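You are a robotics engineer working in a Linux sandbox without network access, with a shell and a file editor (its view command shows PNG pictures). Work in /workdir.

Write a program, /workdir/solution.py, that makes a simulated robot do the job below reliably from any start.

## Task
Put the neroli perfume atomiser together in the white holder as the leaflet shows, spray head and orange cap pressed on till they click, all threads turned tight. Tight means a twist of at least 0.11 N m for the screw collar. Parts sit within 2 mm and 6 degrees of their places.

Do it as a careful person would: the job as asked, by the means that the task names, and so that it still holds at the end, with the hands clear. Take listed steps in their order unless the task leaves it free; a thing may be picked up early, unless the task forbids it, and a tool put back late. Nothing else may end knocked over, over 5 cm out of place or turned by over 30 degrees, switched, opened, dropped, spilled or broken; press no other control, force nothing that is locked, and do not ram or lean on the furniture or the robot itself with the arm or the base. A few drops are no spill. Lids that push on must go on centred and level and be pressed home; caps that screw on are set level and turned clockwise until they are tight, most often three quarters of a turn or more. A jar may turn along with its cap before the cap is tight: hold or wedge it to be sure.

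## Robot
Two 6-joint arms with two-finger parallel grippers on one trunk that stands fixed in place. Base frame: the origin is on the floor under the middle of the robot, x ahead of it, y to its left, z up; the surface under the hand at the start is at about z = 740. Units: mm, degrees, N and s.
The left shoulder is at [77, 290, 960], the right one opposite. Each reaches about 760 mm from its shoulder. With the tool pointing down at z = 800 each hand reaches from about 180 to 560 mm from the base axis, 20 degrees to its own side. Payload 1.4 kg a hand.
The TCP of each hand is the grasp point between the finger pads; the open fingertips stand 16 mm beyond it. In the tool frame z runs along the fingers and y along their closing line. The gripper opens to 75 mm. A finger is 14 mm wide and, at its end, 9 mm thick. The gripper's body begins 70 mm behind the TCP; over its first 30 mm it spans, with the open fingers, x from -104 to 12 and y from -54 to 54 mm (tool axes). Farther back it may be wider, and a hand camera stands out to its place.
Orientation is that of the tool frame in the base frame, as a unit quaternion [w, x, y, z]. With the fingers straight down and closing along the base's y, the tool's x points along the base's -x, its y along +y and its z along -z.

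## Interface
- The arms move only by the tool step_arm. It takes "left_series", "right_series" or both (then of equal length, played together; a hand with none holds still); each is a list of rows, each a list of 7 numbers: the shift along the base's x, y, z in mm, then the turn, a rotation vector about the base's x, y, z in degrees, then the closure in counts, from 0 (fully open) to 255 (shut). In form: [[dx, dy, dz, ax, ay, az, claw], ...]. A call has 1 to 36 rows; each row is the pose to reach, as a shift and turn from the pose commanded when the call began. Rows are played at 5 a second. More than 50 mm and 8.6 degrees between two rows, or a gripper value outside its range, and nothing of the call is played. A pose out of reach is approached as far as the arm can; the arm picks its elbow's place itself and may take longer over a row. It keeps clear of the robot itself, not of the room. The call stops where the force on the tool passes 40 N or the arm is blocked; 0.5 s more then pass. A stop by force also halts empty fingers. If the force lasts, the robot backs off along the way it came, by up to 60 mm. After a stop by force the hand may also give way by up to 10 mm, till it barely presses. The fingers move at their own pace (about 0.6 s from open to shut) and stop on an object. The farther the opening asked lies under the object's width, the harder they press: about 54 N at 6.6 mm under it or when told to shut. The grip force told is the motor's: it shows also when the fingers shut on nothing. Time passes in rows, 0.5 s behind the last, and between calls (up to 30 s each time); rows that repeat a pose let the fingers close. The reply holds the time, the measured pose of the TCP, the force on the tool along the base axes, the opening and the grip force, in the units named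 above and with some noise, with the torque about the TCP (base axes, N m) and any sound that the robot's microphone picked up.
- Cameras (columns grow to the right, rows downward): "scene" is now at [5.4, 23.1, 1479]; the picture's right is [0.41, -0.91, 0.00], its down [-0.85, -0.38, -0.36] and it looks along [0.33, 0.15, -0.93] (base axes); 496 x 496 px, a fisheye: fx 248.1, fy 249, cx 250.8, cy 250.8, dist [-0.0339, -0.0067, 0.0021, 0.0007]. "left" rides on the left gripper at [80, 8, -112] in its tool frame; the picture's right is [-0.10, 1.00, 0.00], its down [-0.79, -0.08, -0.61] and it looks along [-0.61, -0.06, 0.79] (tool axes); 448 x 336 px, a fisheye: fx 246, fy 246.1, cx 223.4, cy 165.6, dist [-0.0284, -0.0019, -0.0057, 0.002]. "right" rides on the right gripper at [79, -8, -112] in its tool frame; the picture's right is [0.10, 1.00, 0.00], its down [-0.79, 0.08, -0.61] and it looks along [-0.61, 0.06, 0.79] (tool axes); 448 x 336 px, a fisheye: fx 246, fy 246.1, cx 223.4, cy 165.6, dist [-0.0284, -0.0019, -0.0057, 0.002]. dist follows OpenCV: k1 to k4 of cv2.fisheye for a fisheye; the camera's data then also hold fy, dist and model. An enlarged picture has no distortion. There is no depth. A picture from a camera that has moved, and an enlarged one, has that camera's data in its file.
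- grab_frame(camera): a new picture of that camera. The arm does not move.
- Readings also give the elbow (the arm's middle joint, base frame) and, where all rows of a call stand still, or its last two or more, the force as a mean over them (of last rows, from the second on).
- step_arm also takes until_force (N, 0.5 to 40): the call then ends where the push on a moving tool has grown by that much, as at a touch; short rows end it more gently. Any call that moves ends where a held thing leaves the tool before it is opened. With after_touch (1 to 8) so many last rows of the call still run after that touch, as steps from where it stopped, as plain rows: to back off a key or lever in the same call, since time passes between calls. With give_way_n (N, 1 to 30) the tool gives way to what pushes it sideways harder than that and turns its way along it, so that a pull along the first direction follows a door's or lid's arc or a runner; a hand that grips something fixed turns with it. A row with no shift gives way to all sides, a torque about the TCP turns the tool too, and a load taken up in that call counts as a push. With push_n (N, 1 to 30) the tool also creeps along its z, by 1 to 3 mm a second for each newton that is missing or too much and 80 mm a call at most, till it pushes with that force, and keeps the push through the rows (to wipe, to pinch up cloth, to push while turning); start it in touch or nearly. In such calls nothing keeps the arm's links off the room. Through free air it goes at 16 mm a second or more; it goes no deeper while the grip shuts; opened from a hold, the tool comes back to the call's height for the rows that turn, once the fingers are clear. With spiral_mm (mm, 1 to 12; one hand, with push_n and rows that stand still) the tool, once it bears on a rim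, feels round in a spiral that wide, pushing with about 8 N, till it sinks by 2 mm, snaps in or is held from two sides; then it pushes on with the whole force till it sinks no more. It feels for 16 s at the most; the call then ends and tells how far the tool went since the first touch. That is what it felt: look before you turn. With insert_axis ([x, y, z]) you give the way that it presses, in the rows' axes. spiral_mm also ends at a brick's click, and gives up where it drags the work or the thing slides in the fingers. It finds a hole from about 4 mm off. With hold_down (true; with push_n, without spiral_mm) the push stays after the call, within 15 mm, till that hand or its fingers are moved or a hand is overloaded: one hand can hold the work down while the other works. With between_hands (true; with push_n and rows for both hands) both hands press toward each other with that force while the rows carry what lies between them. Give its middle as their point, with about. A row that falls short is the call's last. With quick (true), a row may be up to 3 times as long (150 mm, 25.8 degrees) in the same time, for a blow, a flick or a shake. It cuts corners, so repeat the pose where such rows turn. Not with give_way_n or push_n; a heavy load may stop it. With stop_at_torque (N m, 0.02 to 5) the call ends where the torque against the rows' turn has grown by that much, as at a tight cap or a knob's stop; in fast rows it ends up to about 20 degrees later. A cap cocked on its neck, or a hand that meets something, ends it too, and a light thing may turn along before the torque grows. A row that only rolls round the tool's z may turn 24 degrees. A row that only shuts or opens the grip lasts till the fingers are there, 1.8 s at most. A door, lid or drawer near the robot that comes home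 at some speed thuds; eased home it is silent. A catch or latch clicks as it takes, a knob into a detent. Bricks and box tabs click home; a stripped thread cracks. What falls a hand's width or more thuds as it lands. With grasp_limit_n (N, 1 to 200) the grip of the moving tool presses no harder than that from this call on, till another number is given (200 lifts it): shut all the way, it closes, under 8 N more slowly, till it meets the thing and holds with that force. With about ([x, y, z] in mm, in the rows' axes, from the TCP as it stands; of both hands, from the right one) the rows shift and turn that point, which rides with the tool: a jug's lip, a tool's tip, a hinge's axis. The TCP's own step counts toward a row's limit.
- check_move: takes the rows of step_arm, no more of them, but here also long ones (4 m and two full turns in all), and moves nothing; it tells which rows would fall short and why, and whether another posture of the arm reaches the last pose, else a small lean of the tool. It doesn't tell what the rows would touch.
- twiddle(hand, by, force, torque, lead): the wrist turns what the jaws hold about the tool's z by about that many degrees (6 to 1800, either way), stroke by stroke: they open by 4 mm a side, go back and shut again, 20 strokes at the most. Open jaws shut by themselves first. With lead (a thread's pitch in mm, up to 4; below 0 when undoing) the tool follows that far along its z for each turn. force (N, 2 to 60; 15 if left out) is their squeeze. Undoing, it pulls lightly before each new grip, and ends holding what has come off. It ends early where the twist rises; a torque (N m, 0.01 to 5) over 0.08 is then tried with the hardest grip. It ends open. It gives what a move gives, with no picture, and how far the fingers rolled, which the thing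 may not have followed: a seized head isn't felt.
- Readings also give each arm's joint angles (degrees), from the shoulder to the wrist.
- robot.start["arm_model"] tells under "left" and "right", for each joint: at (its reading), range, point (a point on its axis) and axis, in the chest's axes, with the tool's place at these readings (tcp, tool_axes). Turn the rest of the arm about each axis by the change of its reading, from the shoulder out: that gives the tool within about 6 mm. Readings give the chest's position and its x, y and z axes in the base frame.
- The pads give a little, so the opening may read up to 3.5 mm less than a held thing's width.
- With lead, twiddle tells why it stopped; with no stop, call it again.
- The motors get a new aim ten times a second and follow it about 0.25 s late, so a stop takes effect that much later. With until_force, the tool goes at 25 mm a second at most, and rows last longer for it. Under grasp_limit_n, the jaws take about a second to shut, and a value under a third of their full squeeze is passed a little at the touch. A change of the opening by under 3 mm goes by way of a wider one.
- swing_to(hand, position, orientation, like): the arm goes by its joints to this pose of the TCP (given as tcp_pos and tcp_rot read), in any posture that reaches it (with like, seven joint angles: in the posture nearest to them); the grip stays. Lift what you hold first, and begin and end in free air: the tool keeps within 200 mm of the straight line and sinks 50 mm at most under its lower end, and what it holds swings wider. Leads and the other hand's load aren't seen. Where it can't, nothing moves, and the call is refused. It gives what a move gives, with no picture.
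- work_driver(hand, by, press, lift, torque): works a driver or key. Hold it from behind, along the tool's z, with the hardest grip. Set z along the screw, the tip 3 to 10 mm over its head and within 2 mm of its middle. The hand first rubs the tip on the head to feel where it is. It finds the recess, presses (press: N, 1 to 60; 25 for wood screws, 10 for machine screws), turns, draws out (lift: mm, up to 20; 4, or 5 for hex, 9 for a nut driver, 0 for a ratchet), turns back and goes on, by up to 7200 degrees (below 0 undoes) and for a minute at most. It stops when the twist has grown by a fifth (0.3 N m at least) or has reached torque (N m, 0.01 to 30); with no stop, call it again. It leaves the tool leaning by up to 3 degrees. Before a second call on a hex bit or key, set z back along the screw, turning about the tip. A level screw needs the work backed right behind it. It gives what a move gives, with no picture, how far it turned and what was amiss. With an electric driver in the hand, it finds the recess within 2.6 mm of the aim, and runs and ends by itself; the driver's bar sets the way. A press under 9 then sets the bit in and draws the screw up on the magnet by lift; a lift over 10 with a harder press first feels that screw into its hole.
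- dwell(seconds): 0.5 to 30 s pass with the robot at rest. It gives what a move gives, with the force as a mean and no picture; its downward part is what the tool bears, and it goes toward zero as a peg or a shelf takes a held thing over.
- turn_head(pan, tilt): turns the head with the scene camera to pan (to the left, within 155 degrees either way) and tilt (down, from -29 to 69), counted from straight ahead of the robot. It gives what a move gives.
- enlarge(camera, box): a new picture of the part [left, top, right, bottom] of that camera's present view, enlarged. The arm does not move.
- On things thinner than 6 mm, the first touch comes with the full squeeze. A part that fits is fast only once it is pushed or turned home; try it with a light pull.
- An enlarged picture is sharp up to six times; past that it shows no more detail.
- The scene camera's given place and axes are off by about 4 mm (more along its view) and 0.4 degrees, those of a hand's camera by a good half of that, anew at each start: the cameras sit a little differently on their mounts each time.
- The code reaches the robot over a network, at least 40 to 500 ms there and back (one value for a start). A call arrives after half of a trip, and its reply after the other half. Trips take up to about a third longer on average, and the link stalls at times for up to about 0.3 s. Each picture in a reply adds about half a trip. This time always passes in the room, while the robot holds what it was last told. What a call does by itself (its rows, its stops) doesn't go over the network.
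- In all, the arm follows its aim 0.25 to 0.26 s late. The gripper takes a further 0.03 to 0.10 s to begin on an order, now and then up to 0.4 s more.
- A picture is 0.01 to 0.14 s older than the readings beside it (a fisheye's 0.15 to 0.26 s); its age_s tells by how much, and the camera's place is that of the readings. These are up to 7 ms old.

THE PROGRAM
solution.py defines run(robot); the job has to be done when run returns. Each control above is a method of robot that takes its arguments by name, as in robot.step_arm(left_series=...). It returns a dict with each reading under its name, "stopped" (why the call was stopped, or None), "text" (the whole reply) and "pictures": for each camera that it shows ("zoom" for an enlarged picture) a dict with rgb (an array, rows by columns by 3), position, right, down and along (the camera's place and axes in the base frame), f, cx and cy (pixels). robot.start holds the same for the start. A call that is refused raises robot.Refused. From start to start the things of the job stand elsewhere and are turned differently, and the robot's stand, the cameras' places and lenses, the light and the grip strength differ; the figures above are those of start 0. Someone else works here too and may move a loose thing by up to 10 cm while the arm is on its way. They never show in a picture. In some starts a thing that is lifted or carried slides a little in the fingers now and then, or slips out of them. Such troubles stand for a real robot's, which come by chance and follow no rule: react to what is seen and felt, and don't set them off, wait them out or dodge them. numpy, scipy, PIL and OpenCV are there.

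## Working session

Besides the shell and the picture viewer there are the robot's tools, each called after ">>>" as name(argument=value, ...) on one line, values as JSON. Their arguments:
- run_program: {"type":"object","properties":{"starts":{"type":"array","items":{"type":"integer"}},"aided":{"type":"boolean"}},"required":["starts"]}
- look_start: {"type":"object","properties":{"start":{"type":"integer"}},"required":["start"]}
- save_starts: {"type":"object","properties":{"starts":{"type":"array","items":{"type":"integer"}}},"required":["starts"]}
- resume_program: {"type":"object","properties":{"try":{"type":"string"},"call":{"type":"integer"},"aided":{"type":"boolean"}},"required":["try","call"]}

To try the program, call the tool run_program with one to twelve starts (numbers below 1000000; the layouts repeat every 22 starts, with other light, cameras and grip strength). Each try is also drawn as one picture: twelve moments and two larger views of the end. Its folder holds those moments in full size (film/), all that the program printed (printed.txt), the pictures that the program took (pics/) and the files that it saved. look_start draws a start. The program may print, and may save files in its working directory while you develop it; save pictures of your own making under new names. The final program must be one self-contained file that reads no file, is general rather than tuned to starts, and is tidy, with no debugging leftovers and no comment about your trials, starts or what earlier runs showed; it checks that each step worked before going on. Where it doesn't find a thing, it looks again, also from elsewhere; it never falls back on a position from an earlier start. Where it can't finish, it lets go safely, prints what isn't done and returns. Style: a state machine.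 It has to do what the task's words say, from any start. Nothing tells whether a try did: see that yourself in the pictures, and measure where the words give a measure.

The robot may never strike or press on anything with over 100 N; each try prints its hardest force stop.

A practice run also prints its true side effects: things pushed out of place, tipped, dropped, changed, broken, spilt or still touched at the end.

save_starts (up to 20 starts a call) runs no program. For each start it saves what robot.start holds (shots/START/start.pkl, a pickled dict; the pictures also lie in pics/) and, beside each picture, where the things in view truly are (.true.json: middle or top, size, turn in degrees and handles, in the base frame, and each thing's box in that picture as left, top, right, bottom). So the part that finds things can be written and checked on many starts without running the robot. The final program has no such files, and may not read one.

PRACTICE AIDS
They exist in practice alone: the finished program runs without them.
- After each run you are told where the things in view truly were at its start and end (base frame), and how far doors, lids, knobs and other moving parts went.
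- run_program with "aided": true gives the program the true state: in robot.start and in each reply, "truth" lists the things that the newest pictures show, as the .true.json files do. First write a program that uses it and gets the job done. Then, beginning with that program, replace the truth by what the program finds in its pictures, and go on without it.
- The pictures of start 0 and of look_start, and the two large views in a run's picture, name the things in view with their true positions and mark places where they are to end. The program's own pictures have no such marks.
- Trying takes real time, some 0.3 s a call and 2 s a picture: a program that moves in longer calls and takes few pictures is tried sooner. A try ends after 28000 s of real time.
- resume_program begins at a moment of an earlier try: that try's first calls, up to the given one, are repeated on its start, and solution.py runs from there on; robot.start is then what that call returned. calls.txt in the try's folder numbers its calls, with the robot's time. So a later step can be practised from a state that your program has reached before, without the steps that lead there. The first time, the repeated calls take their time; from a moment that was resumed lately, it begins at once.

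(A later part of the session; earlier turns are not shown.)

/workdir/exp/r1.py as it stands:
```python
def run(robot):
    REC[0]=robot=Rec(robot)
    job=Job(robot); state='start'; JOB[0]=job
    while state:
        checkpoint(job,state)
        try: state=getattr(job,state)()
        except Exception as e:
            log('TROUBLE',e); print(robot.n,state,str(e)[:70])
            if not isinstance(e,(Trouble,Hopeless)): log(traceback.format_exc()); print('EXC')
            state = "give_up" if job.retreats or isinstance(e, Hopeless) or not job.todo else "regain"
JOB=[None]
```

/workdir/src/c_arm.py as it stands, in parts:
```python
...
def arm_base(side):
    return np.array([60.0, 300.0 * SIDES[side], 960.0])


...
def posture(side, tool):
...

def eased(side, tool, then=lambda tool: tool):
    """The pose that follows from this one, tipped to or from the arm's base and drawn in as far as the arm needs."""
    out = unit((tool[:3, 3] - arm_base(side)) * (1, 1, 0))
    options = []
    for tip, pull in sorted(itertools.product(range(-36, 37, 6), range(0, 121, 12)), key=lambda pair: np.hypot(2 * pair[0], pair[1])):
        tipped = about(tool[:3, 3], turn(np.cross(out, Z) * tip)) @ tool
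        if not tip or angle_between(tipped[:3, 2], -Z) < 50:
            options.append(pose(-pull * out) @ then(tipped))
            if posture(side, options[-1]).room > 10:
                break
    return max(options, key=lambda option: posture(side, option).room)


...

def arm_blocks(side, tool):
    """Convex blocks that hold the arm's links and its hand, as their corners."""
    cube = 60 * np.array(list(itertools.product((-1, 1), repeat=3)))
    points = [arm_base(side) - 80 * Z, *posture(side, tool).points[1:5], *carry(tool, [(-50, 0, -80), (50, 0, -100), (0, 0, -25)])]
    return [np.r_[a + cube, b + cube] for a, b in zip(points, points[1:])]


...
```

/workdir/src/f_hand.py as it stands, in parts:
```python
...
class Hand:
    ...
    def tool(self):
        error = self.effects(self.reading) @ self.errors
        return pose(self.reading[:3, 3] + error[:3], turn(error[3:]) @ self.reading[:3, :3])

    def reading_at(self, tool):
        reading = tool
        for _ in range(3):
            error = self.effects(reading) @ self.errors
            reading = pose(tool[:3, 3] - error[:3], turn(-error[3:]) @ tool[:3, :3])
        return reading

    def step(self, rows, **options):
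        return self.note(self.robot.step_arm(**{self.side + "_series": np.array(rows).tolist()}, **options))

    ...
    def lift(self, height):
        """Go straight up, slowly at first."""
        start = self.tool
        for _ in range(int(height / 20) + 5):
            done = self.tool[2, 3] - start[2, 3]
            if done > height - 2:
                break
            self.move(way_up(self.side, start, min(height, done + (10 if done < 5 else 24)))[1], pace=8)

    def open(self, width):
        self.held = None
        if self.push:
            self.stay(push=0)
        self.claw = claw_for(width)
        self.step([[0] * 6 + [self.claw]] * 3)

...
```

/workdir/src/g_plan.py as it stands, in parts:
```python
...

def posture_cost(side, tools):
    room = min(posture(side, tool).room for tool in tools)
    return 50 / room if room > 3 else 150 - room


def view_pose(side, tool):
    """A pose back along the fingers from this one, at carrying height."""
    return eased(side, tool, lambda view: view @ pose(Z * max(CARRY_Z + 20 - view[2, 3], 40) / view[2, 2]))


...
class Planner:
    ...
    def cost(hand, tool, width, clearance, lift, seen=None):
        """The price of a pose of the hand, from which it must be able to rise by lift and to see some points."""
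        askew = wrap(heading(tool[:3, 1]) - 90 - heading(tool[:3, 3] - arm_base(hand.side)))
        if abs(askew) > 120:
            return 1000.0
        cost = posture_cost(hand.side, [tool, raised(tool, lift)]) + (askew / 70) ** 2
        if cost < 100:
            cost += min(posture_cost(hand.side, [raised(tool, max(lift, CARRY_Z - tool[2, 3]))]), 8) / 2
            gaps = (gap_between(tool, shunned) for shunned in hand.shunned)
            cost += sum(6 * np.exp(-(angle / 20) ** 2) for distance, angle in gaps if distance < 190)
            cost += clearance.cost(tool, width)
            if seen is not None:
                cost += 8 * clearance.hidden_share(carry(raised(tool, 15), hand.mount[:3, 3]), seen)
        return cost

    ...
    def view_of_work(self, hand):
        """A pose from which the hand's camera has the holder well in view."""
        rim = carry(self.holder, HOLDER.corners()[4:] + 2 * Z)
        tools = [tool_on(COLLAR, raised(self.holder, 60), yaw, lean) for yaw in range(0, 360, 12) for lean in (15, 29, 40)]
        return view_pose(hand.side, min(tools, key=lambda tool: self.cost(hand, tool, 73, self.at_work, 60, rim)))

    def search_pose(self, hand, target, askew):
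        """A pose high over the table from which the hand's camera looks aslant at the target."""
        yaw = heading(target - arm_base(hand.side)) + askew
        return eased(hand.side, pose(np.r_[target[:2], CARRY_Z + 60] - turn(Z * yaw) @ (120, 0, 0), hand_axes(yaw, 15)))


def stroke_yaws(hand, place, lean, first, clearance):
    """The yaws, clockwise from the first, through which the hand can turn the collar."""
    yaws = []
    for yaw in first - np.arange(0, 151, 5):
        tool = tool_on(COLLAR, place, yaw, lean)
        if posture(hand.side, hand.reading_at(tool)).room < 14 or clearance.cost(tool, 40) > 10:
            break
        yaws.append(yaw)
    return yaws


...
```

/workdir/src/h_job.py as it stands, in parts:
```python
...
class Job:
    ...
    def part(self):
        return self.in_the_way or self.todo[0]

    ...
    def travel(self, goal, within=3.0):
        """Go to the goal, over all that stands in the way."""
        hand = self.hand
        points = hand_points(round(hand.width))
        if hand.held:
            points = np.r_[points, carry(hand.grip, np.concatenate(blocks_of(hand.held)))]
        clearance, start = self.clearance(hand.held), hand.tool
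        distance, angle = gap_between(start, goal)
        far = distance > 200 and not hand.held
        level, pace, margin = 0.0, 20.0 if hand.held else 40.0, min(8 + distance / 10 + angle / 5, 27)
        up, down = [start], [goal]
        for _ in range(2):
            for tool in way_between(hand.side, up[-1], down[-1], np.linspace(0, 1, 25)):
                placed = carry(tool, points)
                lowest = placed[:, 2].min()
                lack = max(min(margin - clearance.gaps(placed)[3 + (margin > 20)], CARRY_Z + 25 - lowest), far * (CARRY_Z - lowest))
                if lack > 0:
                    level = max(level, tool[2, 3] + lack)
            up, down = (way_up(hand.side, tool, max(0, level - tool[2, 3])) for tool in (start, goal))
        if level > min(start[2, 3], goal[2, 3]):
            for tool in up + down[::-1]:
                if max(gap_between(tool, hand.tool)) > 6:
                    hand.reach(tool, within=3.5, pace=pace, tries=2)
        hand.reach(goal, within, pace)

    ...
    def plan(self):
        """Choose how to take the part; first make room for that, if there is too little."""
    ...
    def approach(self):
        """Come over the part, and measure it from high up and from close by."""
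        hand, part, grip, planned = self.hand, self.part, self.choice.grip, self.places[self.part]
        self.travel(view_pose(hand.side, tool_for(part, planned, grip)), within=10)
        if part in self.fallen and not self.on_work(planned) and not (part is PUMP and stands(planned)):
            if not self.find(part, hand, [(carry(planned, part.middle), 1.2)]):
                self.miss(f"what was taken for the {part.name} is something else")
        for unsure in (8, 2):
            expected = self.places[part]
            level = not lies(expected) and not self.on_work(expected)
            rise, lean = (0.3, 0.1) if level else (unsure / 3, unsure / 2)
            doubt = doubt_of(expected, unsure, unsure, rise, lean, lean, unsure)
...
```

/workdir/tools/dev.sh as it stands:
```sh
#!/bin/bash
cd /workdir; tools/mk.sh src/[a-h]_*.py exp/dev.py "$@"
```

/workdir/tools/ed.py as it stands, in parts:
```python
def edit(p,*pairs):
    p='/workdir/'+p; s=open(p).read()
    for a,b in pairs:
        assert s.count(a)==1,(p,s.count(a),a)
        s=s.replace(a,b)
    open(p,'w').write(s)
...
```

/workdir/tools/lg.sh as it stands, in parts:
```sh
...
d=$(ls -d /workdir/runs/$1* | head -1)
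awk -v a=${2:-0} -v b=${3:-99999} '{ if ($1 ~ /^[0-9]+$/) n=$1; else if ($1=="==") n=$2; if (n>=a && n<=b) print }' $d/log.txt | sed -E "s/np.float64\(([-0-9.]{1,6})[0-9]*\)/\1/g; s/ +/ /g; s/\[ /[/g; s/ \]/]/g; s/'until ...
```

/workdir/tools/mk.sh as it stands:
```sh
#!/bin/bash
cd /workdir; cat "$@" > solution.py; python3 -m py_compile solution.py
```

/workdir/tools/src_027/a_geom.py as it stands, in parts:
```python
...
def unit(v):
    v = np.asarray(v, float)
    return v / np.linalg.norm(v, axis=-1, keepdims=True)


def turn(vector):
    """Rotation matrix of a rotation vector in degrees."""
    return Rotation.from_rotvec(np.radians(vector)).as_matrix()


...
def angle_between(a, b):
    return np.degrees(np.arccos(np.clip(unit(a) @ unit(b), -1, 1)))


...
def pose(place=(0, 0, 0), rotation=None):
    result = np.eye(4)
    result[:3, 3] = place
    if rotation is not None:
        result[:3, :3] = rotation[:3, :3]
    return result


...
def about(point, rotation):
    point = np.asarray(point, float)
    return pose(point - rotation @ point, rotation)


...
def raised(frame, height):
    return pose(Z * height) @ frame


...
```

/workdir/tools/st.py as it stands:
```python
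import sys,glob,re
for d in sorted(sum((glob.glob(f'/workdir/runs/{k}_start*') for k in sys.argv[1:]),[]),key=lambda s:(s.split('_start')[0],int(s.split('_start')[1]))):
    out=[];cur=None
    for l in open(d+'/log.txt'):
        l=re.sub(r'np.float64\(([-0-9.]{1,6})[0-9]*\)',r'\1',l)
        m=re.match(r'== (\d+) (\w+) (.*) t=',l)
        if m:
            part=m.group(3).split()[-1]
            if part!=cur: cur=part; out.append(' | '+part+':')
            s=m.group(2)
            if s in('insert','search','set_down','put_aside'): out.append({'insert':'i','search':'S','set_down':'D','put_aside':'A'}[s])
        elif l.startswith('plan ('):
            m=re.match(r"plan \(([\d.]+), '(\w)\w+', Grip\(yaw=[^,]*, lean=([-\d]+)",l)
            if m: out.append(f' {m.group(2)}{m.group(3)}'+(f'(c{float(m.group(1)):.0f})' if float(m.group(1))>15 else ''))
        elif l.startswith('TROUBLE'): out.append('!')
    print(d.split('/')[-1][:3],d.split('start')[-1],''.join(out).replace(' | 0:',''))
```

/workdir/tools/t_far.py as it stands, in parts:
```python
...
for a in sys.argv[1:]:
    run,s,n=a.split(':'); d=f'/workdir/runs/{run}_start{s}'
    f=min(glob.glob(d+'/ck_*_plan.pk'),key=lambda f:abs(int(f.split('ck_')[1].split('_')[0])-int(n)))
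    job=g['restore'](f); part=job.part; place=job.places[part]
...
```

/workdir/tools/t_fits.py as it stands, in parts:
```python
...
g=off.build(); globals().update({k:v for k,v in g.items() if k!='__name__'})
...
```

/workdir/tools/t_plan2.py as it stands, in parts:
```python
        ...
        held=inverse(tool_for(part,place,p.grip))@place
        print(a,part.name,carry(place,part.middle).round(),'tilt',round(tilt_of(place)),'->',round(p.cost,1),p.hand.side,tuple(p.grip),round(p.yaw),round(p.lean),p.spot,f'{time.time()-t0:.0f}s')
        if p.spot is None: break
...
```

```bash
cd /workdir && tools/py - <<'E'
from ed import *
s=open('src/c_arm.py').read()
a=s.index('def eased('); b=s.index('def arm_blocks(')
open('src/c_arm.py','w').write(s[:a]+s[b:])
edit('src/f_hand.py',
 ('''    def step(self, rows, **options):''','''    def room(self, tool):
        """The room left to the arm's nearest limit in this true pose; near a limit, the errors of the readings count."""
        rough = posture(self.side, tool).room
        return posture(self.side, self.reading_at(tool)).room if abs(rough) < 35 else rough

    def eased(self, tool, then=lambda tool: tool):
        """The pose that follows from this one, tipped to or from the arm's base and drawn in as far as the arm needs."""
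        out = unit((tool[:3, 3] - arm_base(self.side)) * (1, 1, 0))
        options = []
        for tip, pull in sorted(itertools.product(range(-36, 37, 6), range(0, 121, 12)), key=lambda pair: np.hypot(2 * pair[0], pair[1])):
            tipped = about(tool[:3, 3], turn(np.cross(out, Z) * tip)) @ tool
            if not tip or angle_between(tipped[:3, 2], -Z) < 50:
                options.append(pose(-pull * out) @ then(tipped))
                if self.room(options[-1]) > 10:
                    break
        return max(options, key=self.room)

    def way_up(self, tool, height):
        """Two poses that lead up from this one: straight as far as the arm reaches, and then eased to the full height."""
        rise = max(itertools.takewhile(lambda rise: self.room(raised(tool, rise)) > 4, np.linspace(0, height, 9)), default=0)
        return [raised(tool, rise), raised(tool, rise) if rise == height else self.eased(raised(tool, height))]

    def step(self, rows, **options):'''),
 ('way_up(self.side, start, min','self.way_up(start, min'))
edit('src/g_plan.py',
 ('''def posture_cost(side, tools):
    room = min(posture(side, tool).room for tool in tools)''','''def posture_cost(hand, tools):
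    room = min(map(hand.room, tools))'''),
 ('def view_pose(side, tool):','def view_pose(hand, tool):'),
 ('return eased(side, tool, lambda','return hand.eased(tool, lambda'),
 ('posture_cost(hand.side, [tool,','posture_cost(hand, [tool,'),
 ('posture_cost(hand.side, [raised','posture_cost(hand, [raised'),
 ('view_pose(hand.side, min','view_pose(hand, min'),
 ('return eased(hand.side, pose(','return hand.eased(pose('),
 ('posture(hand.side, hand.reading_at(tool)).room < 14','hand.room(tool) < 14'))
edit('src/h_job.py',
 ('way_up(hand.side, tool, max','hand.way_up(tool, max'),
 ('view_pose(hand.side, tool_for','view_pose(hand, tool_for'))
E
grep -n "eased(\|way_up(\|view_pose(" exp/*.py | cut -c1-150
cat > tools/t_plan3.py <<'E'
# the plan state's choice for saved situations: t_plan3.py run:start:n ...
from t_fits import *
import sys,time
g['log']=lambda *a: print('   ',*[round(x,1) if isinstance(x,float) else x for x in a])
for a in sys.argv[1:]:
    run,s,n=a.split(':'); d=f'/workdir/runs/{run}_start{s}'
    f=min(glob.glob(d+'/ck_*_plan.pk'),key=lambda f:abs(int(f.split('ck_')[1].split('_')[0])-int(n)))
    job=g['restore'](f); job.take_up=lambda h:None
    print(a,job.part.name,job.places[job.part][:3,3].round()); t0=time.time()
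    try: job.plan()
    except Exception as e: print('   ',repr(e)); continue
    if job.in_the_way:
        thing=job.in_the_way; job.places[thing]=job.places[thing].copy(); job.places[thing][:2,3]=job.choice.spot; job.plan()
    print(f'    {time.time()-t0:.0f}s')
E
tools/py tools/t_plan3.py 036:222:161 037:244:168 037:266:165 037:266:210 029:156:166 2>&1 | sed 's/np.float64//g' | cut -c1-220
```

```text
036:222:161 collar [699. -44. 740.]
    plan ((154.59896592671186), 'right', Grip(yaw=12, lean=51, shallow=False, hold=0), (34.99202019855867), (42.0), array([460., -20.])) tilt 0.0
    clearing pump stand 23.8 right Grip(yaw=270, lean=35, shallow=False, hold=0) 373.4 35 [ 610.8 -141.1]
    plan ((20.318613178754482), 'right', Grip(yaw=0, lean=51, shallow=False, hold=0), (34.99202019855867), (42.0), array([460., -20.])) tilt 0.0
    36s
037:244:168 collar [712. -43. 740.]
    plan ((155.72077499625567), 'right', Grip(yaw=12, lean=51, shallow=False, hold=0), (34.99202019855867), (42.0), array([460., -20.])) tilt 0.0
    clearing pump stand 25.2 right Grip(yaw=270, lean=35, shallow=False, hold=0) 373.6 35 [ 622.2 -141.8]
    plan ((21.856902386653445), 'right', Grip(yaw=0, lean=51, shallow=False, hold=0), (34.99202019855867), (42.0), array([460., -20.])) tilt 0.0
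    31s
037:266:165 collar [700. -39. 740.]
    plan ((154.94718984107269), 'right', Grip(yaw=12, lean=51, shallow=False, hold=0), (34.99202019855867), (42.0), array([460., -20.])) tilt 0.0
    clearing pump stand 24.9 right Grip(yaw=270, lean=40, shallow=False, hold=0) 373.2 40 [ 611.5 -136.1]
    plan ((20.692950602562398), 'right', Grip(yaw=0, lean=51, shallow=False, hold=0), (34.99202019855867), (42.0), array([460., -20.])) tilt 0.0
    31s
037:266:210 collar [700. -39. 740.]
    plan ((20.665594433164557), 'right', Grip(yaw=0, lean=51, shallow=False, hold=0), (34.99202019855867), (42.0), array([460., -20.])) tilt 0.0
    15s
029:156:166 collar [694. -44. 740.]
    plan ((154.51095774388264), 'right', Grip(yaw=12, lean=51, shallow=False, hold=0), (34.99202019855867), (42.0), array([460., -20.])) tilt 0.0
    clearing pump stand 23.7 right Grip(yaw=270, lean=35, shallow=False, hold=0) 373.5 35 [ 606.8 -141. ]
    plan ((20.238132292674095), 'right', Grip(yaw=0, lean=51, shallow=False, hold=0), (34.99202019855867), (42.0), array([460., -20.])) tilt 0.0
    32s
```

```bash
cd /workdir; tools/py tools/st.py 017 023 028 029 031 034 036 037 | awk '{printf "%02d %s\n", $2%22, $0}' | sort -s -k1,1 | sed 's/ | / |/g; s/flask:/F/; s/pump:/P/; s/collar:/C/g; s/head:/H/g; s/cap:/K/g' | cut -c1-170
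```

```text
00 017 22  |F l35i |P l29iii |C l35i |H r29i |K r29ii
00 023 66  |F l35i |P l29i |C l35ii |H r29i |K r29! r51(c203)! r51(c179)! r29! r29i
00 028 132  |F l35i |P l29i |C l35iiiiiii |H r29i |K r29i
00 036 220  |F l35i |P l29i |C l40i |H r29i |K r29! r51(c16) r51(c31)D r51(c16) l51(c16)D l22i
01 023 67  |F l22i |P l35iii |C l22i |H l22ii |K r35i
01 028 133  |F l22i |P l35i |C l22iii |H l22i |K r35ii
01 029 155  |F l22i |P l35ii |C l22i |H l22ii |K r35ii
01 036 221  |F l22i |P l35i |C l22ii |H l22i |K r35ii
02 017 2  |F r22i |P r35i |C r51(c160) |stand:D |C r51(c31)D r22i |H r29i |K r22i
02 023 68  |F r29i |P r35i |C r51(c157) |stand:D |C r51(c23)! r51(c30)D
02 029 156  |F r29i |P r35i |C r51(c157) |stand:D |C r51(c24)D r22i |H r22i |K r22ii
02 036 222  |F r29i |P r35i |C r51(c159)! r51(c160)! r51(c160)! r51(c160)! r51(c160)D r22! r29i |H r22i |K r29i
02 037 244  |F r29i |P r40i |C r51(c161)! r51(c161)! r51(c161)! r51(c161)! r51(c161)! r51(c161)! l22(c172)! l29(c174)!SSSSSSSS r51(c162)! r51(c162)! r51(c162)! r51(c162)!
02 037 266  |F r29i |P r35i |C r51(c161) |stand:D |C r51(c66)! r51(c74)! r51(c80)! r51(c86)! r51(c92)! r51(c98)! r51(c104)! r51(c110)! r51(c116)! r51(c122)! r51(c128)! r5
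03 017 25  |F r15i |P r22iiii |C r8i |H r22i |K r22i
03 029 157  |F r15i |P r29ii |C r8i |H r22i |K r22! r29i
03 036 223  |F r15i |P r22i |C r8i |H r22i |K r15! r29ii
04 017 26  |F r22i |P l29i |C r22i |H l29ii |K r15(c16)! r29i
04 023 70  |F r29i |P l29i |C r22i |H l29iii
04 029 158  |F l22i |P l29ii |C r22i |H l40i r22i |K r22i r22 r22
04 036 224  |F r29i |P l29i |C r22i |H l29i |K r22iii
05 017 27  |F r15i |P r29ii |C r15! r15i |H r22i |K r15i
05 023 71  |F r15i |P r29iiii |C r15i |H r15i |K r15i
05 029 159  |F r22i |P r29i |C r15i |H r22i |K r15i
05 036 225  |F r22i |P r29i |C r15i |H r22i |K r15i
06 017 28  |F r15i |P r29iiii |C r15i |H r15i |K r15ii
06 023 72  |F r22i |P r29iiii |C r15i |H r15ii |K r15i
06 029 160  |F r22i |P r29iii |C r15i |H r15i |K r15i
06 036 226  |F r22i |P r29i |C r15i |H r15ii |K r15i
07 023 73  |F r15i |P r29! r29ii |C r15i |H r15i |K r15i
07 029 161  |F r15i |P r29iiiii |C r15ii |H r15i |K r15i
07 036 227  |F r15i |P r29i |C r15i |H r15!S r0 r-26(c38)D r51(c15)D r15ii |K r15i
08 023 74  |F r15i |P r29i |C r8! r15i |H r29i |K r35(c21)i
08 036 228  |F r15i |P r29i |C r15i |H r29iiiiiiiiiAD r15i |K r35(c21)i
09 023 75  |F r35i |P r22i |C r15i |H r15
09 029 163  |F r35i |P r22iiiiiii |C r15i |H r15i |K r35! r15ii
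09 031 185  |F r29i |P r22i |C r15! r15i |H r15iii |K r0i
09 036 229  |F r35i |P r22i |C r15i |H r15! r22i |K r8i
10 037 230  |F r15i |P r22i |C r0i |H r15! r15i |K r40i
11 023 77  |F r35i |P l29i |C l22i |H l35i |K l35i
11 034 209  |F r35i |P l29i |C l22i |H l35ii |K l35ii
11 037 231  |F r35i |P l29i |C l22i |H l35i |K l35ii
12 017 34  |F
12 023 78  |F l51D l22i |P l29i |C r29i |H l29i |K l15(c19) |stand:D |K l22(c16) |stand:D |K l22(c16)i
12 028 144  |F r51D r29i |P l29i |C r29ii |H l29i |K l15(c18) |stand:D |K l35i
12 034 210  |F r51D r29i |P l29i |C r29i |H l29i |K l22(c18) |stand:D |K l22 |stand:D |K l35i
12 037 232  |F r51D r29i |P l29i |C r29! r29i |H l22i |K l22(c17) |stand:D |K l40ii
13 028 145  |F r15i |P r29ii |C r15i |H r15i |K r22i
13 034 211  |F r15i |P r29i |C r15! r22iii |H r15i |K r22i
13 037 233  |F r15i |P r29ii |C r22ii |H r15i |K r35i
14 017 14  |F r22i |P r22i |C r15ii |H r8!i |K r22i
14 028 146  |F r22i |P r22i |C r15i |H r8i |K r22ii
14 034 212  |F r22i |P r22i |C r15ii |H r8i |K r22i
14 037 234  |F r40i |P r22i |C r15ii |H r8i |K r22i
15 028 147  |F r35i |P l29iiii |C r22i |H r22i |K r35i
15 034 213  |F r35i |P l29i |C r22i |H r22i |K r35i
15 037 235  |F r35i |P l29i |C r22i |H r22i |K r35i
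16 028 148  |F r15! r35i |P r22i |C r15ii |H r15i |K r0i
16 034 214  |F r15i |P r22i |C r8iiiii |H r15! r8i |K r0ii
17 017 17  |F r35i |P l35i |C l35i |H l29(c42) |stand:D |H l45(c18)D l29i |K r35i
17 023 83  |F r35i!i |P l29iii |C l40(c23)i |H l35(c42) |stand:D |H l51(c18)D l29
17 028 149  |F r35i |P l35i |C l40(c23)ii |H l35(c42) |stand:D |H l51(c18)D l29i |K r35! r51(c21)D! r51(c26)D l29i
17 029 171  |F r35i |P l29i |C l40(c23)i |H l29(c42) |stand:D |H l40i |K r35ii
17 034 193  |F r35! r35(c29)D l51(c19)D l29i |P l35! l0(c186)! l-14(c186)! l0(c186)! l0(c186)! l0(c186)! l0(c186)! l0(c186)! l-14(c187)! l-14(c187)! l0(c187)! l-14(c187)!
17 034 215  |F r35i |P l29i |C l40(c23)iiiii |H l35(c42) |stand:D |H l45(c17)D l29ii |K r35i
17 034 303  |F r35! r51(c22)D l35i |P l35! r45(c33)D! l22(c45)! l51(c185)D r51(c28)ii!i!!i!!!!!!!AD
17 037 237  |F r35i |P l35i |C l40(c23)iiiii |H l35(c42) |stand:D |H l51(c18)D l29i |K r35! r51(c15)D l29ii
18 028 150  |F l35i |P l35ii |C l35ii |H r29! r29iiiii |K r29i
19 017 19  |F r15i |P r29iiiii |C r15! r15iiii |H r51(c19)D r15i |K r22i
19 028 151  |F r8i |P r29i |C r15i |H r51(c18)D r15i r15iiiiiiiiAD!D!AD!AD r22(c30)D r-26(c16) r0(c29) r-26(c16)D r15iiiiiiiiiAD r15iiiiiiiii!AD
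19 029 173  |F r15i |P r35ii |C r15ii |H r51(c22)D r15i |K r22! r22i
19 034 217  |F r8i |P r29i |C r15i |H r51(c18)D! r15i |K r22i
19 037 239  |F r8i |P r29i |C r15i |H r51(c30)D r15i |K r22i
```

```bash
cd /workdir && tools/dev.sh exp/r1.py; nproc; free -m
```

```text
2
               total        used        free      shared  buff/cache   available
Mem:            3987         406        3338          13         519        3581
Swap:              0           0           0
```

>>> run_program(starts=[244,266,288,310,332,261,259,254,242,250], aided=true)

```text
start 244: the program ran to its end; ended at 691 s after 515 calls; force stops 0; side effects: none; picture: runs/038_start244/film.png
truly, at the start (base frame, mm): neroli flask middle [508.0, -250.0, 780.0], turned 170.0 degrees; screw collar middle [691.0, -45.0, 748.0], turned -154.0 degrees; spray head middle [429.0, -113.0, 747.0], turned 67.0 degrees; perfume overcap middle [393.0, -193.0, 761.0], turned -158.0 degrees; red lipstick refill middle [486.0, 146.0, 779.0], turned -90.0 degrees; orange lipstick refill middle [486.0, 194.0, 779.0], turned -90.0 degrees; pink lipstick refill middle [534.0, 146.0, 779.0], turned -90.0 degrees; refill holder middle [510.0, 170.0, 754.0], turned -90.0 degrees; purple lipstick refill middle [534.0, 194.0, 779.0], turned -90.0 degrees; pump holder middle [604.0, -110.0, 781.0], turned -77.0 degrees; cream header sign middle [630.0, 140.0, 795.0], turned -90.0 degrees; slotted sign holder middle [630.0, 140.0, 749.0], turned -90.0 degrees
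truly, at the end (base frame, mm): neroli flask middle [520.0, -125.0, 788.0], turned 89.0 degrees; screw collar middle [520.0, -125.0, 826.0], turned -134.0 degrees; spray head middle [520.0, -125.0, 849.0], turned 79.0 degrees; perfume overcap middle [520.0, -125.0, 842.0], turned -121.0 degrees; black tester stand middle [520.0, 490.0, 753.0], turned -90.0 degrees; red lipstick refill middle [486.0, 146.0, 779.0], turned -90.0 degrees
The collar is tight at 0.24 N m.
The spray head has clicked.
The orange cap has clicked.
Done: the atomiser is put together.

start 266: the program ran to its end; ended at 846 s after 585 calls; force stops 0; side effects: none; picture: runs/038_start266/film.png
truly, at the start (base frame, mm): neroli flask middle [508.0, -250.0, 780.0], turned 170.0 degrees; screw collar middle [691.0, -45.0, 748.0], turned -154.0 degrees; spray head middle [429.0, -113.0, 747.0], turned 67.0 degrees; perfume overcap middle [393.0, -193.0, 761.0], turned -158.0 degrees; red lipstick refill middle [486.0, 146.0, 779.0], turned -90.0 degrees; orange lipstick refill middle [486.0, 194.0, 779.0], turned -90.0 degrees; pink lipstick refill middle [534.0, 146.0, 779.0], turned -90.0 degrees; refill holder middle [510.0, 170.0, 754.0], turned -90.0 degrees; purple lipstick refill middle [534.0, 194.0, 779.0], turned -90.0 degrees; pump holder middle [604.0, -110.0, 781.0], turned -77.0 degrees; cream header sign middle [630.0, 140.0, 795.0], turned -90.0 degrees; slotted sign holder middle [630.0, 140.0, 749.0], turned -90.0 degrees
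truly, at the end (base frame, mm): neroli flask middle [520.0, -125.0, 788.0], turned 89.0 degrees; screw collar middle [520.0, -125.0, 826.0], turned -130.0 degrees; spray head middle [520.0, -126.0, 849.0], turned 36.0 degrees; perfume overcap middle [520.0, -125.0, 842.0], turned 180.0 degrees; black tester stand middle [520.0, 490.0, 753.0], turned -90.0 degrees; orange lipstick refill middle [486.0, 194.0, 779.0], turned -90.0 degrees
47 carry the flask slipped in the fingers
271 grasp the fingers met something beside the collar
The collar is tight at 0.22 N m.
The spray head has clicked.
510 grasp the orange cap slipped in the fingers
The orange cap has clicked.
Done: the atomiser is put together.

start 288: the program ran to its end; ended at 736 s after 442 calls; force stops 0; side effects: none; picture: runs/038_start288/film.png
truly, at the start (base frame, mm): neroli flask middle [508.0, -250.0, 780.0], turned 170.0 degrees; screw collar middle [691.0, -45.0, 748.0], turned -154.0 degrees; spray head middle [429.0, -113.0, 747.0], turned 67.0 degrees; perfume overcap middle [393.0, -193.0, 761.0], turned -158.0 degrees; red lipstick refill middle [486.0, 146.0, 779.0], turned -90.0 degrees; orange lipstick refill middle [486.0, 194.0, 779.0], turned -90.0 degrees; pink lipstick refill middle [534.0, 146.0, 779.0], turned -90.0 degrees; refill holder middle [510.0, 170.0, 754.0], turned -90.0 degrees; pump holder middle [604.0, -110.0, 781.0], turned -77.0 degrees; purple lipstick refill middle [534.0, 194.0, 779.0], turned -90.0 degrees; cream header sign middle [630.0, 140.0, 795.0], turned -90.0 degrees; slotted sign holder middle [630.0, 140.0, 749.0], turned -90.0 degrees
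truly, at the end (base frame, mm): neroli flask middle [520.0, -125.0, 788.0], turned 89.0 degrees; screw collar middle [520.0, -125.0, 826.0], turned -133.0 degrees; spray head middle [519.0, -125.0, 849.0], turned 31.0 degrees; perfume overcap middle [520.0, -125.0, 842.0], turned -146.0 degrees; black tester stand middle [520.0, 490.0, 753.0], turned -90.0 degrees; orange lipstick refill middle [486.0, 194.0, 779.0], turned -90.0 degrees; red lipstick refill middle [486.0, 146.0, 779.0], turned -90.0 degrees; purple lipstick refill middle [534.0, 194.0, 779.0], turned -90.0 degrees
The collar is tight at 0.27 N m.
The spray head has clicked.
The orange cap has clicked.
Done: the atomiser is put together.

start 310: the program ran to its end; ended at 810 s after 531 calls; force stops 0; side effects: none; picture: runs/038_start310/film.png
truly, at the start (base frame, mm): neroli flask middle [508.0, -250.0, 780.0], turned 170.0 degrees; screw collar middle [691.0, -45.0, 748.0], turned -154.0 degrees; spray head middle [429.0, -113.0, 747.0], turned 67.0 degrees; perfume overcap middle [393.0, -193.0, 761.0], turned -158.0 degrees; red lipstick refill middle [486.0, 146.0, 779.0], turned -90.0 degrees; orange lipstick refill middle [486.0, 194.0, 779.0], turned -90.0 degrees; pink lipstick refill middle [534.0, 146.0, 779.0], turned -90.0 degrees; refill holder middle [510.0, 170.0, 754.0], turned -90.0 degrees; purple lipstick refill middle [534.0, 194.0, 779.0], turned -90.0 degrees; pump holder middle [604.0, -110.0, 781.0], turned -77.0 degrees; cream header sign middle [630.0, 140.0, 795.0], turned -90.0 degrees; slotted sign holder middle [630.0, 140.0, 749.0], turned -90.0 degrees
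truly, at the end (base frame, mm): neroli flask middle [520.0, -126.0, 788.0], turned 89.0 degrees; screw collar middle [520.0, -126.0, 826.0], turned -132.0 degrees; spray head middle [519.0, -126.0, 849.0], turned 43.0 degrees; perfume overcap middle [520.0, -126.0, 842.0], turned -146.0 degrees; black tester stand middle [520.0, 490.0, 753.0], turned -90.0 degrees; orange lipstick refill middle [486.0, 194.0, 779.0], turned -90.0 degrees; red lipstick refill middle [486.0, 146.0, 779.0], turned -90.0 degrees; purple lipstick refill middle [534.0, 194.0, 779.0], turned -90.0 degrees
223 grasp the fingers met something beside the collar
261 grasp the fingers met something beside the collar
The collar is tight at 0.23 N m.
The spray head has clicked.
The orange cap has clicked.
Done: the atomiser is put together.

start 332: the program ran to its end; ended at 735 s after 463 calls; force stops 0; side effects: none; picture: runs/038_start332/film.png
truly, at the start (base frame, mm): neroli flask middle [508.0, -250.0, 780.0], turned 170.0 degrees; screw collar middle [691.0, -45.0, 748.0], turned -154.0 degrees; spray head middle [429.0, -113.0, 747.0], turned 67.0 degrees; perfume overcap middle [393.0, -193.0, 761.0], turned -158.0 degrees; red lipstick refill middle [486.0, 146.0, 779.0], turned -90.0 degrees; pump holder middle [604.0, -110.0, 781.0], turned -77.0 degrees; orange lipstick refill middle [486.0, 194.0, 779.0], turned -90.0 degrees; pink lipstick refill middle [534.0, 146.0, 779.0], turned -90.0 degrees; refill holder middle [510.0, 170.0, 754.0], turned -90.0 degrees; purple lipstick refill middle [534.0, 194.0, 779.0], turned -90.0 degrees; cream header sign middle [630.0, 140.0, 795.0], turned -90.0 degrees; slotted sign holder middle [630.0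, 140.0, 749.0], turned -90.0 degrees
truly, at the end (base frame, mm): neroli flask middle [520.0, -125.0, 788.0], turned 89.0 degrees; screw collar middle [520.0, -125.0, 826.0], turned -133.0 degrees; spray head middle [520.0, -124.0, 849.0], turned 32.0 degrees; perfume overcap middle [520.0, -125.0, 842.0], turned -146.0 degrees; black tester stand middle [520.0, 490.0, 753.0], turned -90.0 degrees; orange lipstick refill middle [486.0, 194.0, 779.0], turned -90.0 degrees; red lipstick refill middle [486.0, 146.0, 779.0], turned -90.0 degrees
The collar is tight at 0.28 N m.
The spray head has clicked.
The orange cap has clicked.
Done: the atomiser is put together.

start 261: the program ran to its end; ended at 728 s after 441 calls; force stops 0; side effects: none; picture: runs/038_start261/film.png
truly, at the start (base frame, mm): neroli flask middle [401.0, -182.0, 780.0], turned 12.0 degrees; spray pump middle [592.0, -372.0, 797.0], turned -152.0 degrees; screw collar middle [389.0, -512.0, 748.0], turned 1.0 degrees; perfume overcap middle [400.0, -422.0, 761.0], turned -59.0 degrees; pump holder middle [592.0, -372.0, 781.0], turned -152.0 degrees; supply carton middle [269.0, -813.0, 785.0], turned -131.0 degrees; red lipstick refill middle [659.0, -99.0, 779.0], turned -135.0 degrees
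truly, at the end (base frame, mm): neroli flask middle [492.0, -315.0, 788.0], turned -135.0 degrees; screw collar middle [492.0, -315.0, 826.0], turned 82.0 degrees; perfume overcap middle [492.0, -315.0, 842.0], turned -34.0 degrees; supply carton middle [269.0, -813.0, 785.0], turned -131.0 degrees
163 approach the collar isn't where it was seen
The collar is tight at 0.22 N m.
The spray head has clicked.
The orange cap has clicked.
Done: the atomiser is put together.

start 259: the program ran to its end; ended at 783 s after 516 calls; force stops 0; side effects: none; picture: runs/038_start259/film.png
truly, at the start (base frame, mm): neroli flask middle [484.0, -99.0, 780.0], turned -37.0 degrees; spray pump middle [541.0, 171.0, 797.0], turned -69.0 degrees; screw collar middle [472.0, 58.0, 748.0], turned 37.0 degrees; spray head middle [574.0, 242.0, 747.0], turned 109.0 degrees; perfume overcap middle [590.0, -52.0, 761.0], turned -128.0 degrees; red lipstick refill middle [486.0, 296.0, 779.0], turned -90.0 degrees; orange lipstick refill middle [486.0, 344.0, 779.0], turned -90.0 degrees; pump holder middle [541.0, 171.0, 781.0], turned -69.0 degrees; pink lipstick refill middle [534.0, 296.0, 779.0], turned -90.0 degrees; refill holder middle [510.0, 320.0, 754.0], turned -90.0 degrees; purple lipstick refill middle [534.0, 344.0, 779.0], turned -90.0 degrees; cream header sign middle [630.0, 290.0, 795.0], turned -90.0 degrees; slotted sign holder middle [630.0, 290.0, 749.0], turned -90.0 degrees
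truly, at the end (base frame, mm): neroli flask middle [520.0, 25.0, 788.0], turned -91.0 degrees; spray pump middle [520.0, 24.0, 804.0], turned -83.0 degrees; screw collar middle [520.0, 25.0, 826.0], turned 23.0 degrees; spray head middle [520.0, 24.0, 849.0], turned 36.0 degrees; perfume overcap middle [520.0, 25.0, 842.0], turned -116.0 degrees; orange lipstick refill middle [486.0, 344.0, 779.0], turned -90.0 degrees; refill holder middle [510.0, 320.0, 754.0], turned -90.0 degrees; pink lipstick refill middle [534.0, 296.0, 779.0], turned -90.0 degrees
The collar is tight at 0.30 N m.
388 approach the spray head isn't where it was seen
The spray head has clicked.
The orange cap has clicked.
Done: the atomiser is put together.

start 254: the program ran to its end; ended at 321 s after 227 calls; force stops 0; side effects: none; picture: runs/038_start254/film.png
truly, at the start (base frame, mm): neroli flask middle [613.0, -7.0, 780.0], turned 94.0 degrees; spray pump middle [556.0, 160.0, 797.0], turned -93.0 degrees; screw collar middle [454.0, -183.0, 748.0], turned 135.0 degrees; spray head middle [540.0, 39.0, 747.0], turned -53.0 degrees; perfume overcap middle [547.0, 91.0, 761.0], turned -71.0 degrees; red lipstick refill middle [436.0, 296.0, 779.0], turned -90.0 degrees; pink lipstick refill middle [484.0, 296.0, 779.0], turned -90.0 degrees; orange lipstick refill middle [436.0, 344.0, 779.0], turned -90.0 degrees; pump holder middle [556.0, 160.0, 781.0], turned -93.0 degrees; refill holder middle [460.0, 320.0, 754.0], turned -90.0 degrees; purple lipstick refill middle [484.0, 344.0, 779.0], turned -90.0 degrees; cream header sign middle [580.0, 290.0, 795.0], turned -90.0 degrees; slotted sign holder middle [580.0, 290.0, 749.0], turned -90.0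 degrees
truly, at the end (base frame, mm): neroli flask middle [470.0, 25.0, 788.0], turned 90.0 degrees; spray pump middle [530.0, -13.0, 745.0], turned -49.0 degrees; screw collar middle [454.0, -183.0, 748.0], turned 135.0 degrees; spray head middle [540.0, 39.0, 747.0], turned -53.0 degrees; perfume overcap middle [547.0, 91.0, 761.0], turned -71.0 degrees; orange lipstick refill middle [436.0, 344.0, 779.0], turned -90.0 degrees; red lipstick refill middle [436.0, 296.0, 779.0], turned -90.0 degrees; purple lipstick refill middle [484.0, 344.0, 779.0], turned -90.0 degrees; refill holder middle [460.0, 320.0, 754.0], turned -90.0 degrees; pink lipstick refill middle [484.0, 296.0, 779.0], turned -90.0 degrees; black tester stand middle [470.0, 640.0, 753.0], turned -90.0 degrees
165 grasp the pump isn't seen in the fingers
173 carry the pump isn't seen in the fingers
180 carry the pump isn't seen in the fingers
187 carry the pump isn't seen in the fingers
194 carry the pump isn't seen in the fingers
201 carry the pump isn't seen in the fingers
208 carry the pump isn't seen in the fingers
211 regain 6 tries to carry the pump failed
Not done: still to be fitted are the pump, the collar, the spray head, the orange cap.

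start 242: the program ran to its end; ended at 817 s after 702 calls; force stops 0; side effects: none; picture: runs/038_start242/film.png
truly, at the start (base frame, mm): neroli flask middle [563.0, 60.0, 780.0], turned 51.0 degrees; spray pump middle [434.0, 204.0, 797.0], turned -115.0 degrees; screw collar middle [414.0, 69.0, 748.0], turned -117.0 degrees; spray head middle [453.0, -268.0, 747.0], turned -108.0 degrees; perfume overcap middle [522.0, -202.0, 761.0], turned -14.0 degrees; pump holder middle [434.0, 204.0, 781.0], turned -115.0 degrees; red lipstick refill middle [436.0, 296.0, 779.0], turned -90.0 degrees; pink lipstick refill middle [484.0, 296.0, 779.0], turned -90.0 degrees; orange lipstick refill middle [436.0, 344.0, 779.0], turned -90.0 degrees; refill holder middle [460.0, 320.0, 754.0], turned -90.0 degrees; purple lipstick refill middle [484.0, 344.0, 779.0], turned -90.0 degrees; cream header sign middle [580.0, 290.0, 795.0], turned -90.0 degrees; slotted sign holder middle [580.0, 290.0, 749.0], turned -90.0 degrees
truly, at the end (base frame, mm): neroli flask middle [470.0, 25.0, 788.0], turned 90.0 degrees; screw collar middle [470.0, 25.0, 826.0], turned -141.0 degrees; spray head middle [471.0, 25.0, 849.0], turned -79.0 degrees; perfume overcap middle [470.0, 25.0, 842.0], turned 11.0 degrees; orange lipstick refill middle [436.0, 344.0, 779.0], turned -90.0 degrees; red lipstick refill middle [436.0, 296.0, 779.0], turned -90.0 degrees; purple lipstick refill middle [484.0, 344.0, 779.0], turned -90.0 degrees; refill holder middle [460.0, 320.0, 754.0], turned -90.0 degrees; pink lipstick refill middle [484.0, 296.0, 779.0], turned -90.0 degrees; pump holder middle [434.0, 204.0, 781.0], turned -115.0 degrees; black tester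 stand middle [470.0, 640.0, 753.0], turned -90.0 degrees; cream header sign middle [580.0, 290.0, 795.0], turned -90.0 degrees
353 approach the collar isn't where it was seen
The collar is tight at 0.28 N m.
The spray head has clicked.
The orange cap has clicked.
Done: the atomiser is put together.

start 250: the program ran to its end; ended at 604 s after 426 calls; force stops 0; side effects: none; picture: runs/038_start250/film.png
truly, at the start (base frame, mm): neroli flask middle [419.0, -185.0, 780.0], turned -133.0 degrees; screw collar middle [451.0, -433.0, 748.0], turned 5.0 degrees; spray head middle [392.0, -476.0, 747.0], turned 166.0 degrees; perfume overcap middle [371.0, -286.0, 761.0], turned -78.0 degrees; supply carton middle [198.0, -813.0, 785.0], turned -131.0 degrees; red lipstick refill middle [588.0, -99.0, 779.0], turned -135.0 degrees; orange lipstick refill middle [622.0, -65.0, 779.0], turned -135.0 degrees; pink lipstick refill middle [622.0, -133.0, 779.0], turned -135.0 degrees; refill holder middle [622.0, -99.0, 754.0], turned -135.0 degrees; purple lipstick refill middle [656.0, -99.0, 779.0], turned -135.0 degrees; supply carton middle [389.0, -891.0, 795.0], turned -141.0 degrees; pump holder middle [551.0, -310.0, 781.0], turned -144.0 degrees
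truly, at the end (base frame, mm): neroli flask middle [421.0, -314.0, 788.0], turned -135.0 degrees; screw collar middle [421.0, -314.0, 826.0], turned -42.0 degrees; spray head middle [421.0, -314.0, 849.0], turned -159.0 degrees; perfume overcap middle [421.0, -314.0, 842.0], turned 170.0 degrees; supply carton middle [198.0, -813.0, 785.0], turned -131.0 degrees
The collar is tight at 0.23 N m.
The spray head has clicked.
The orange cap has clicked.
Done: the atomiser is put together.
```

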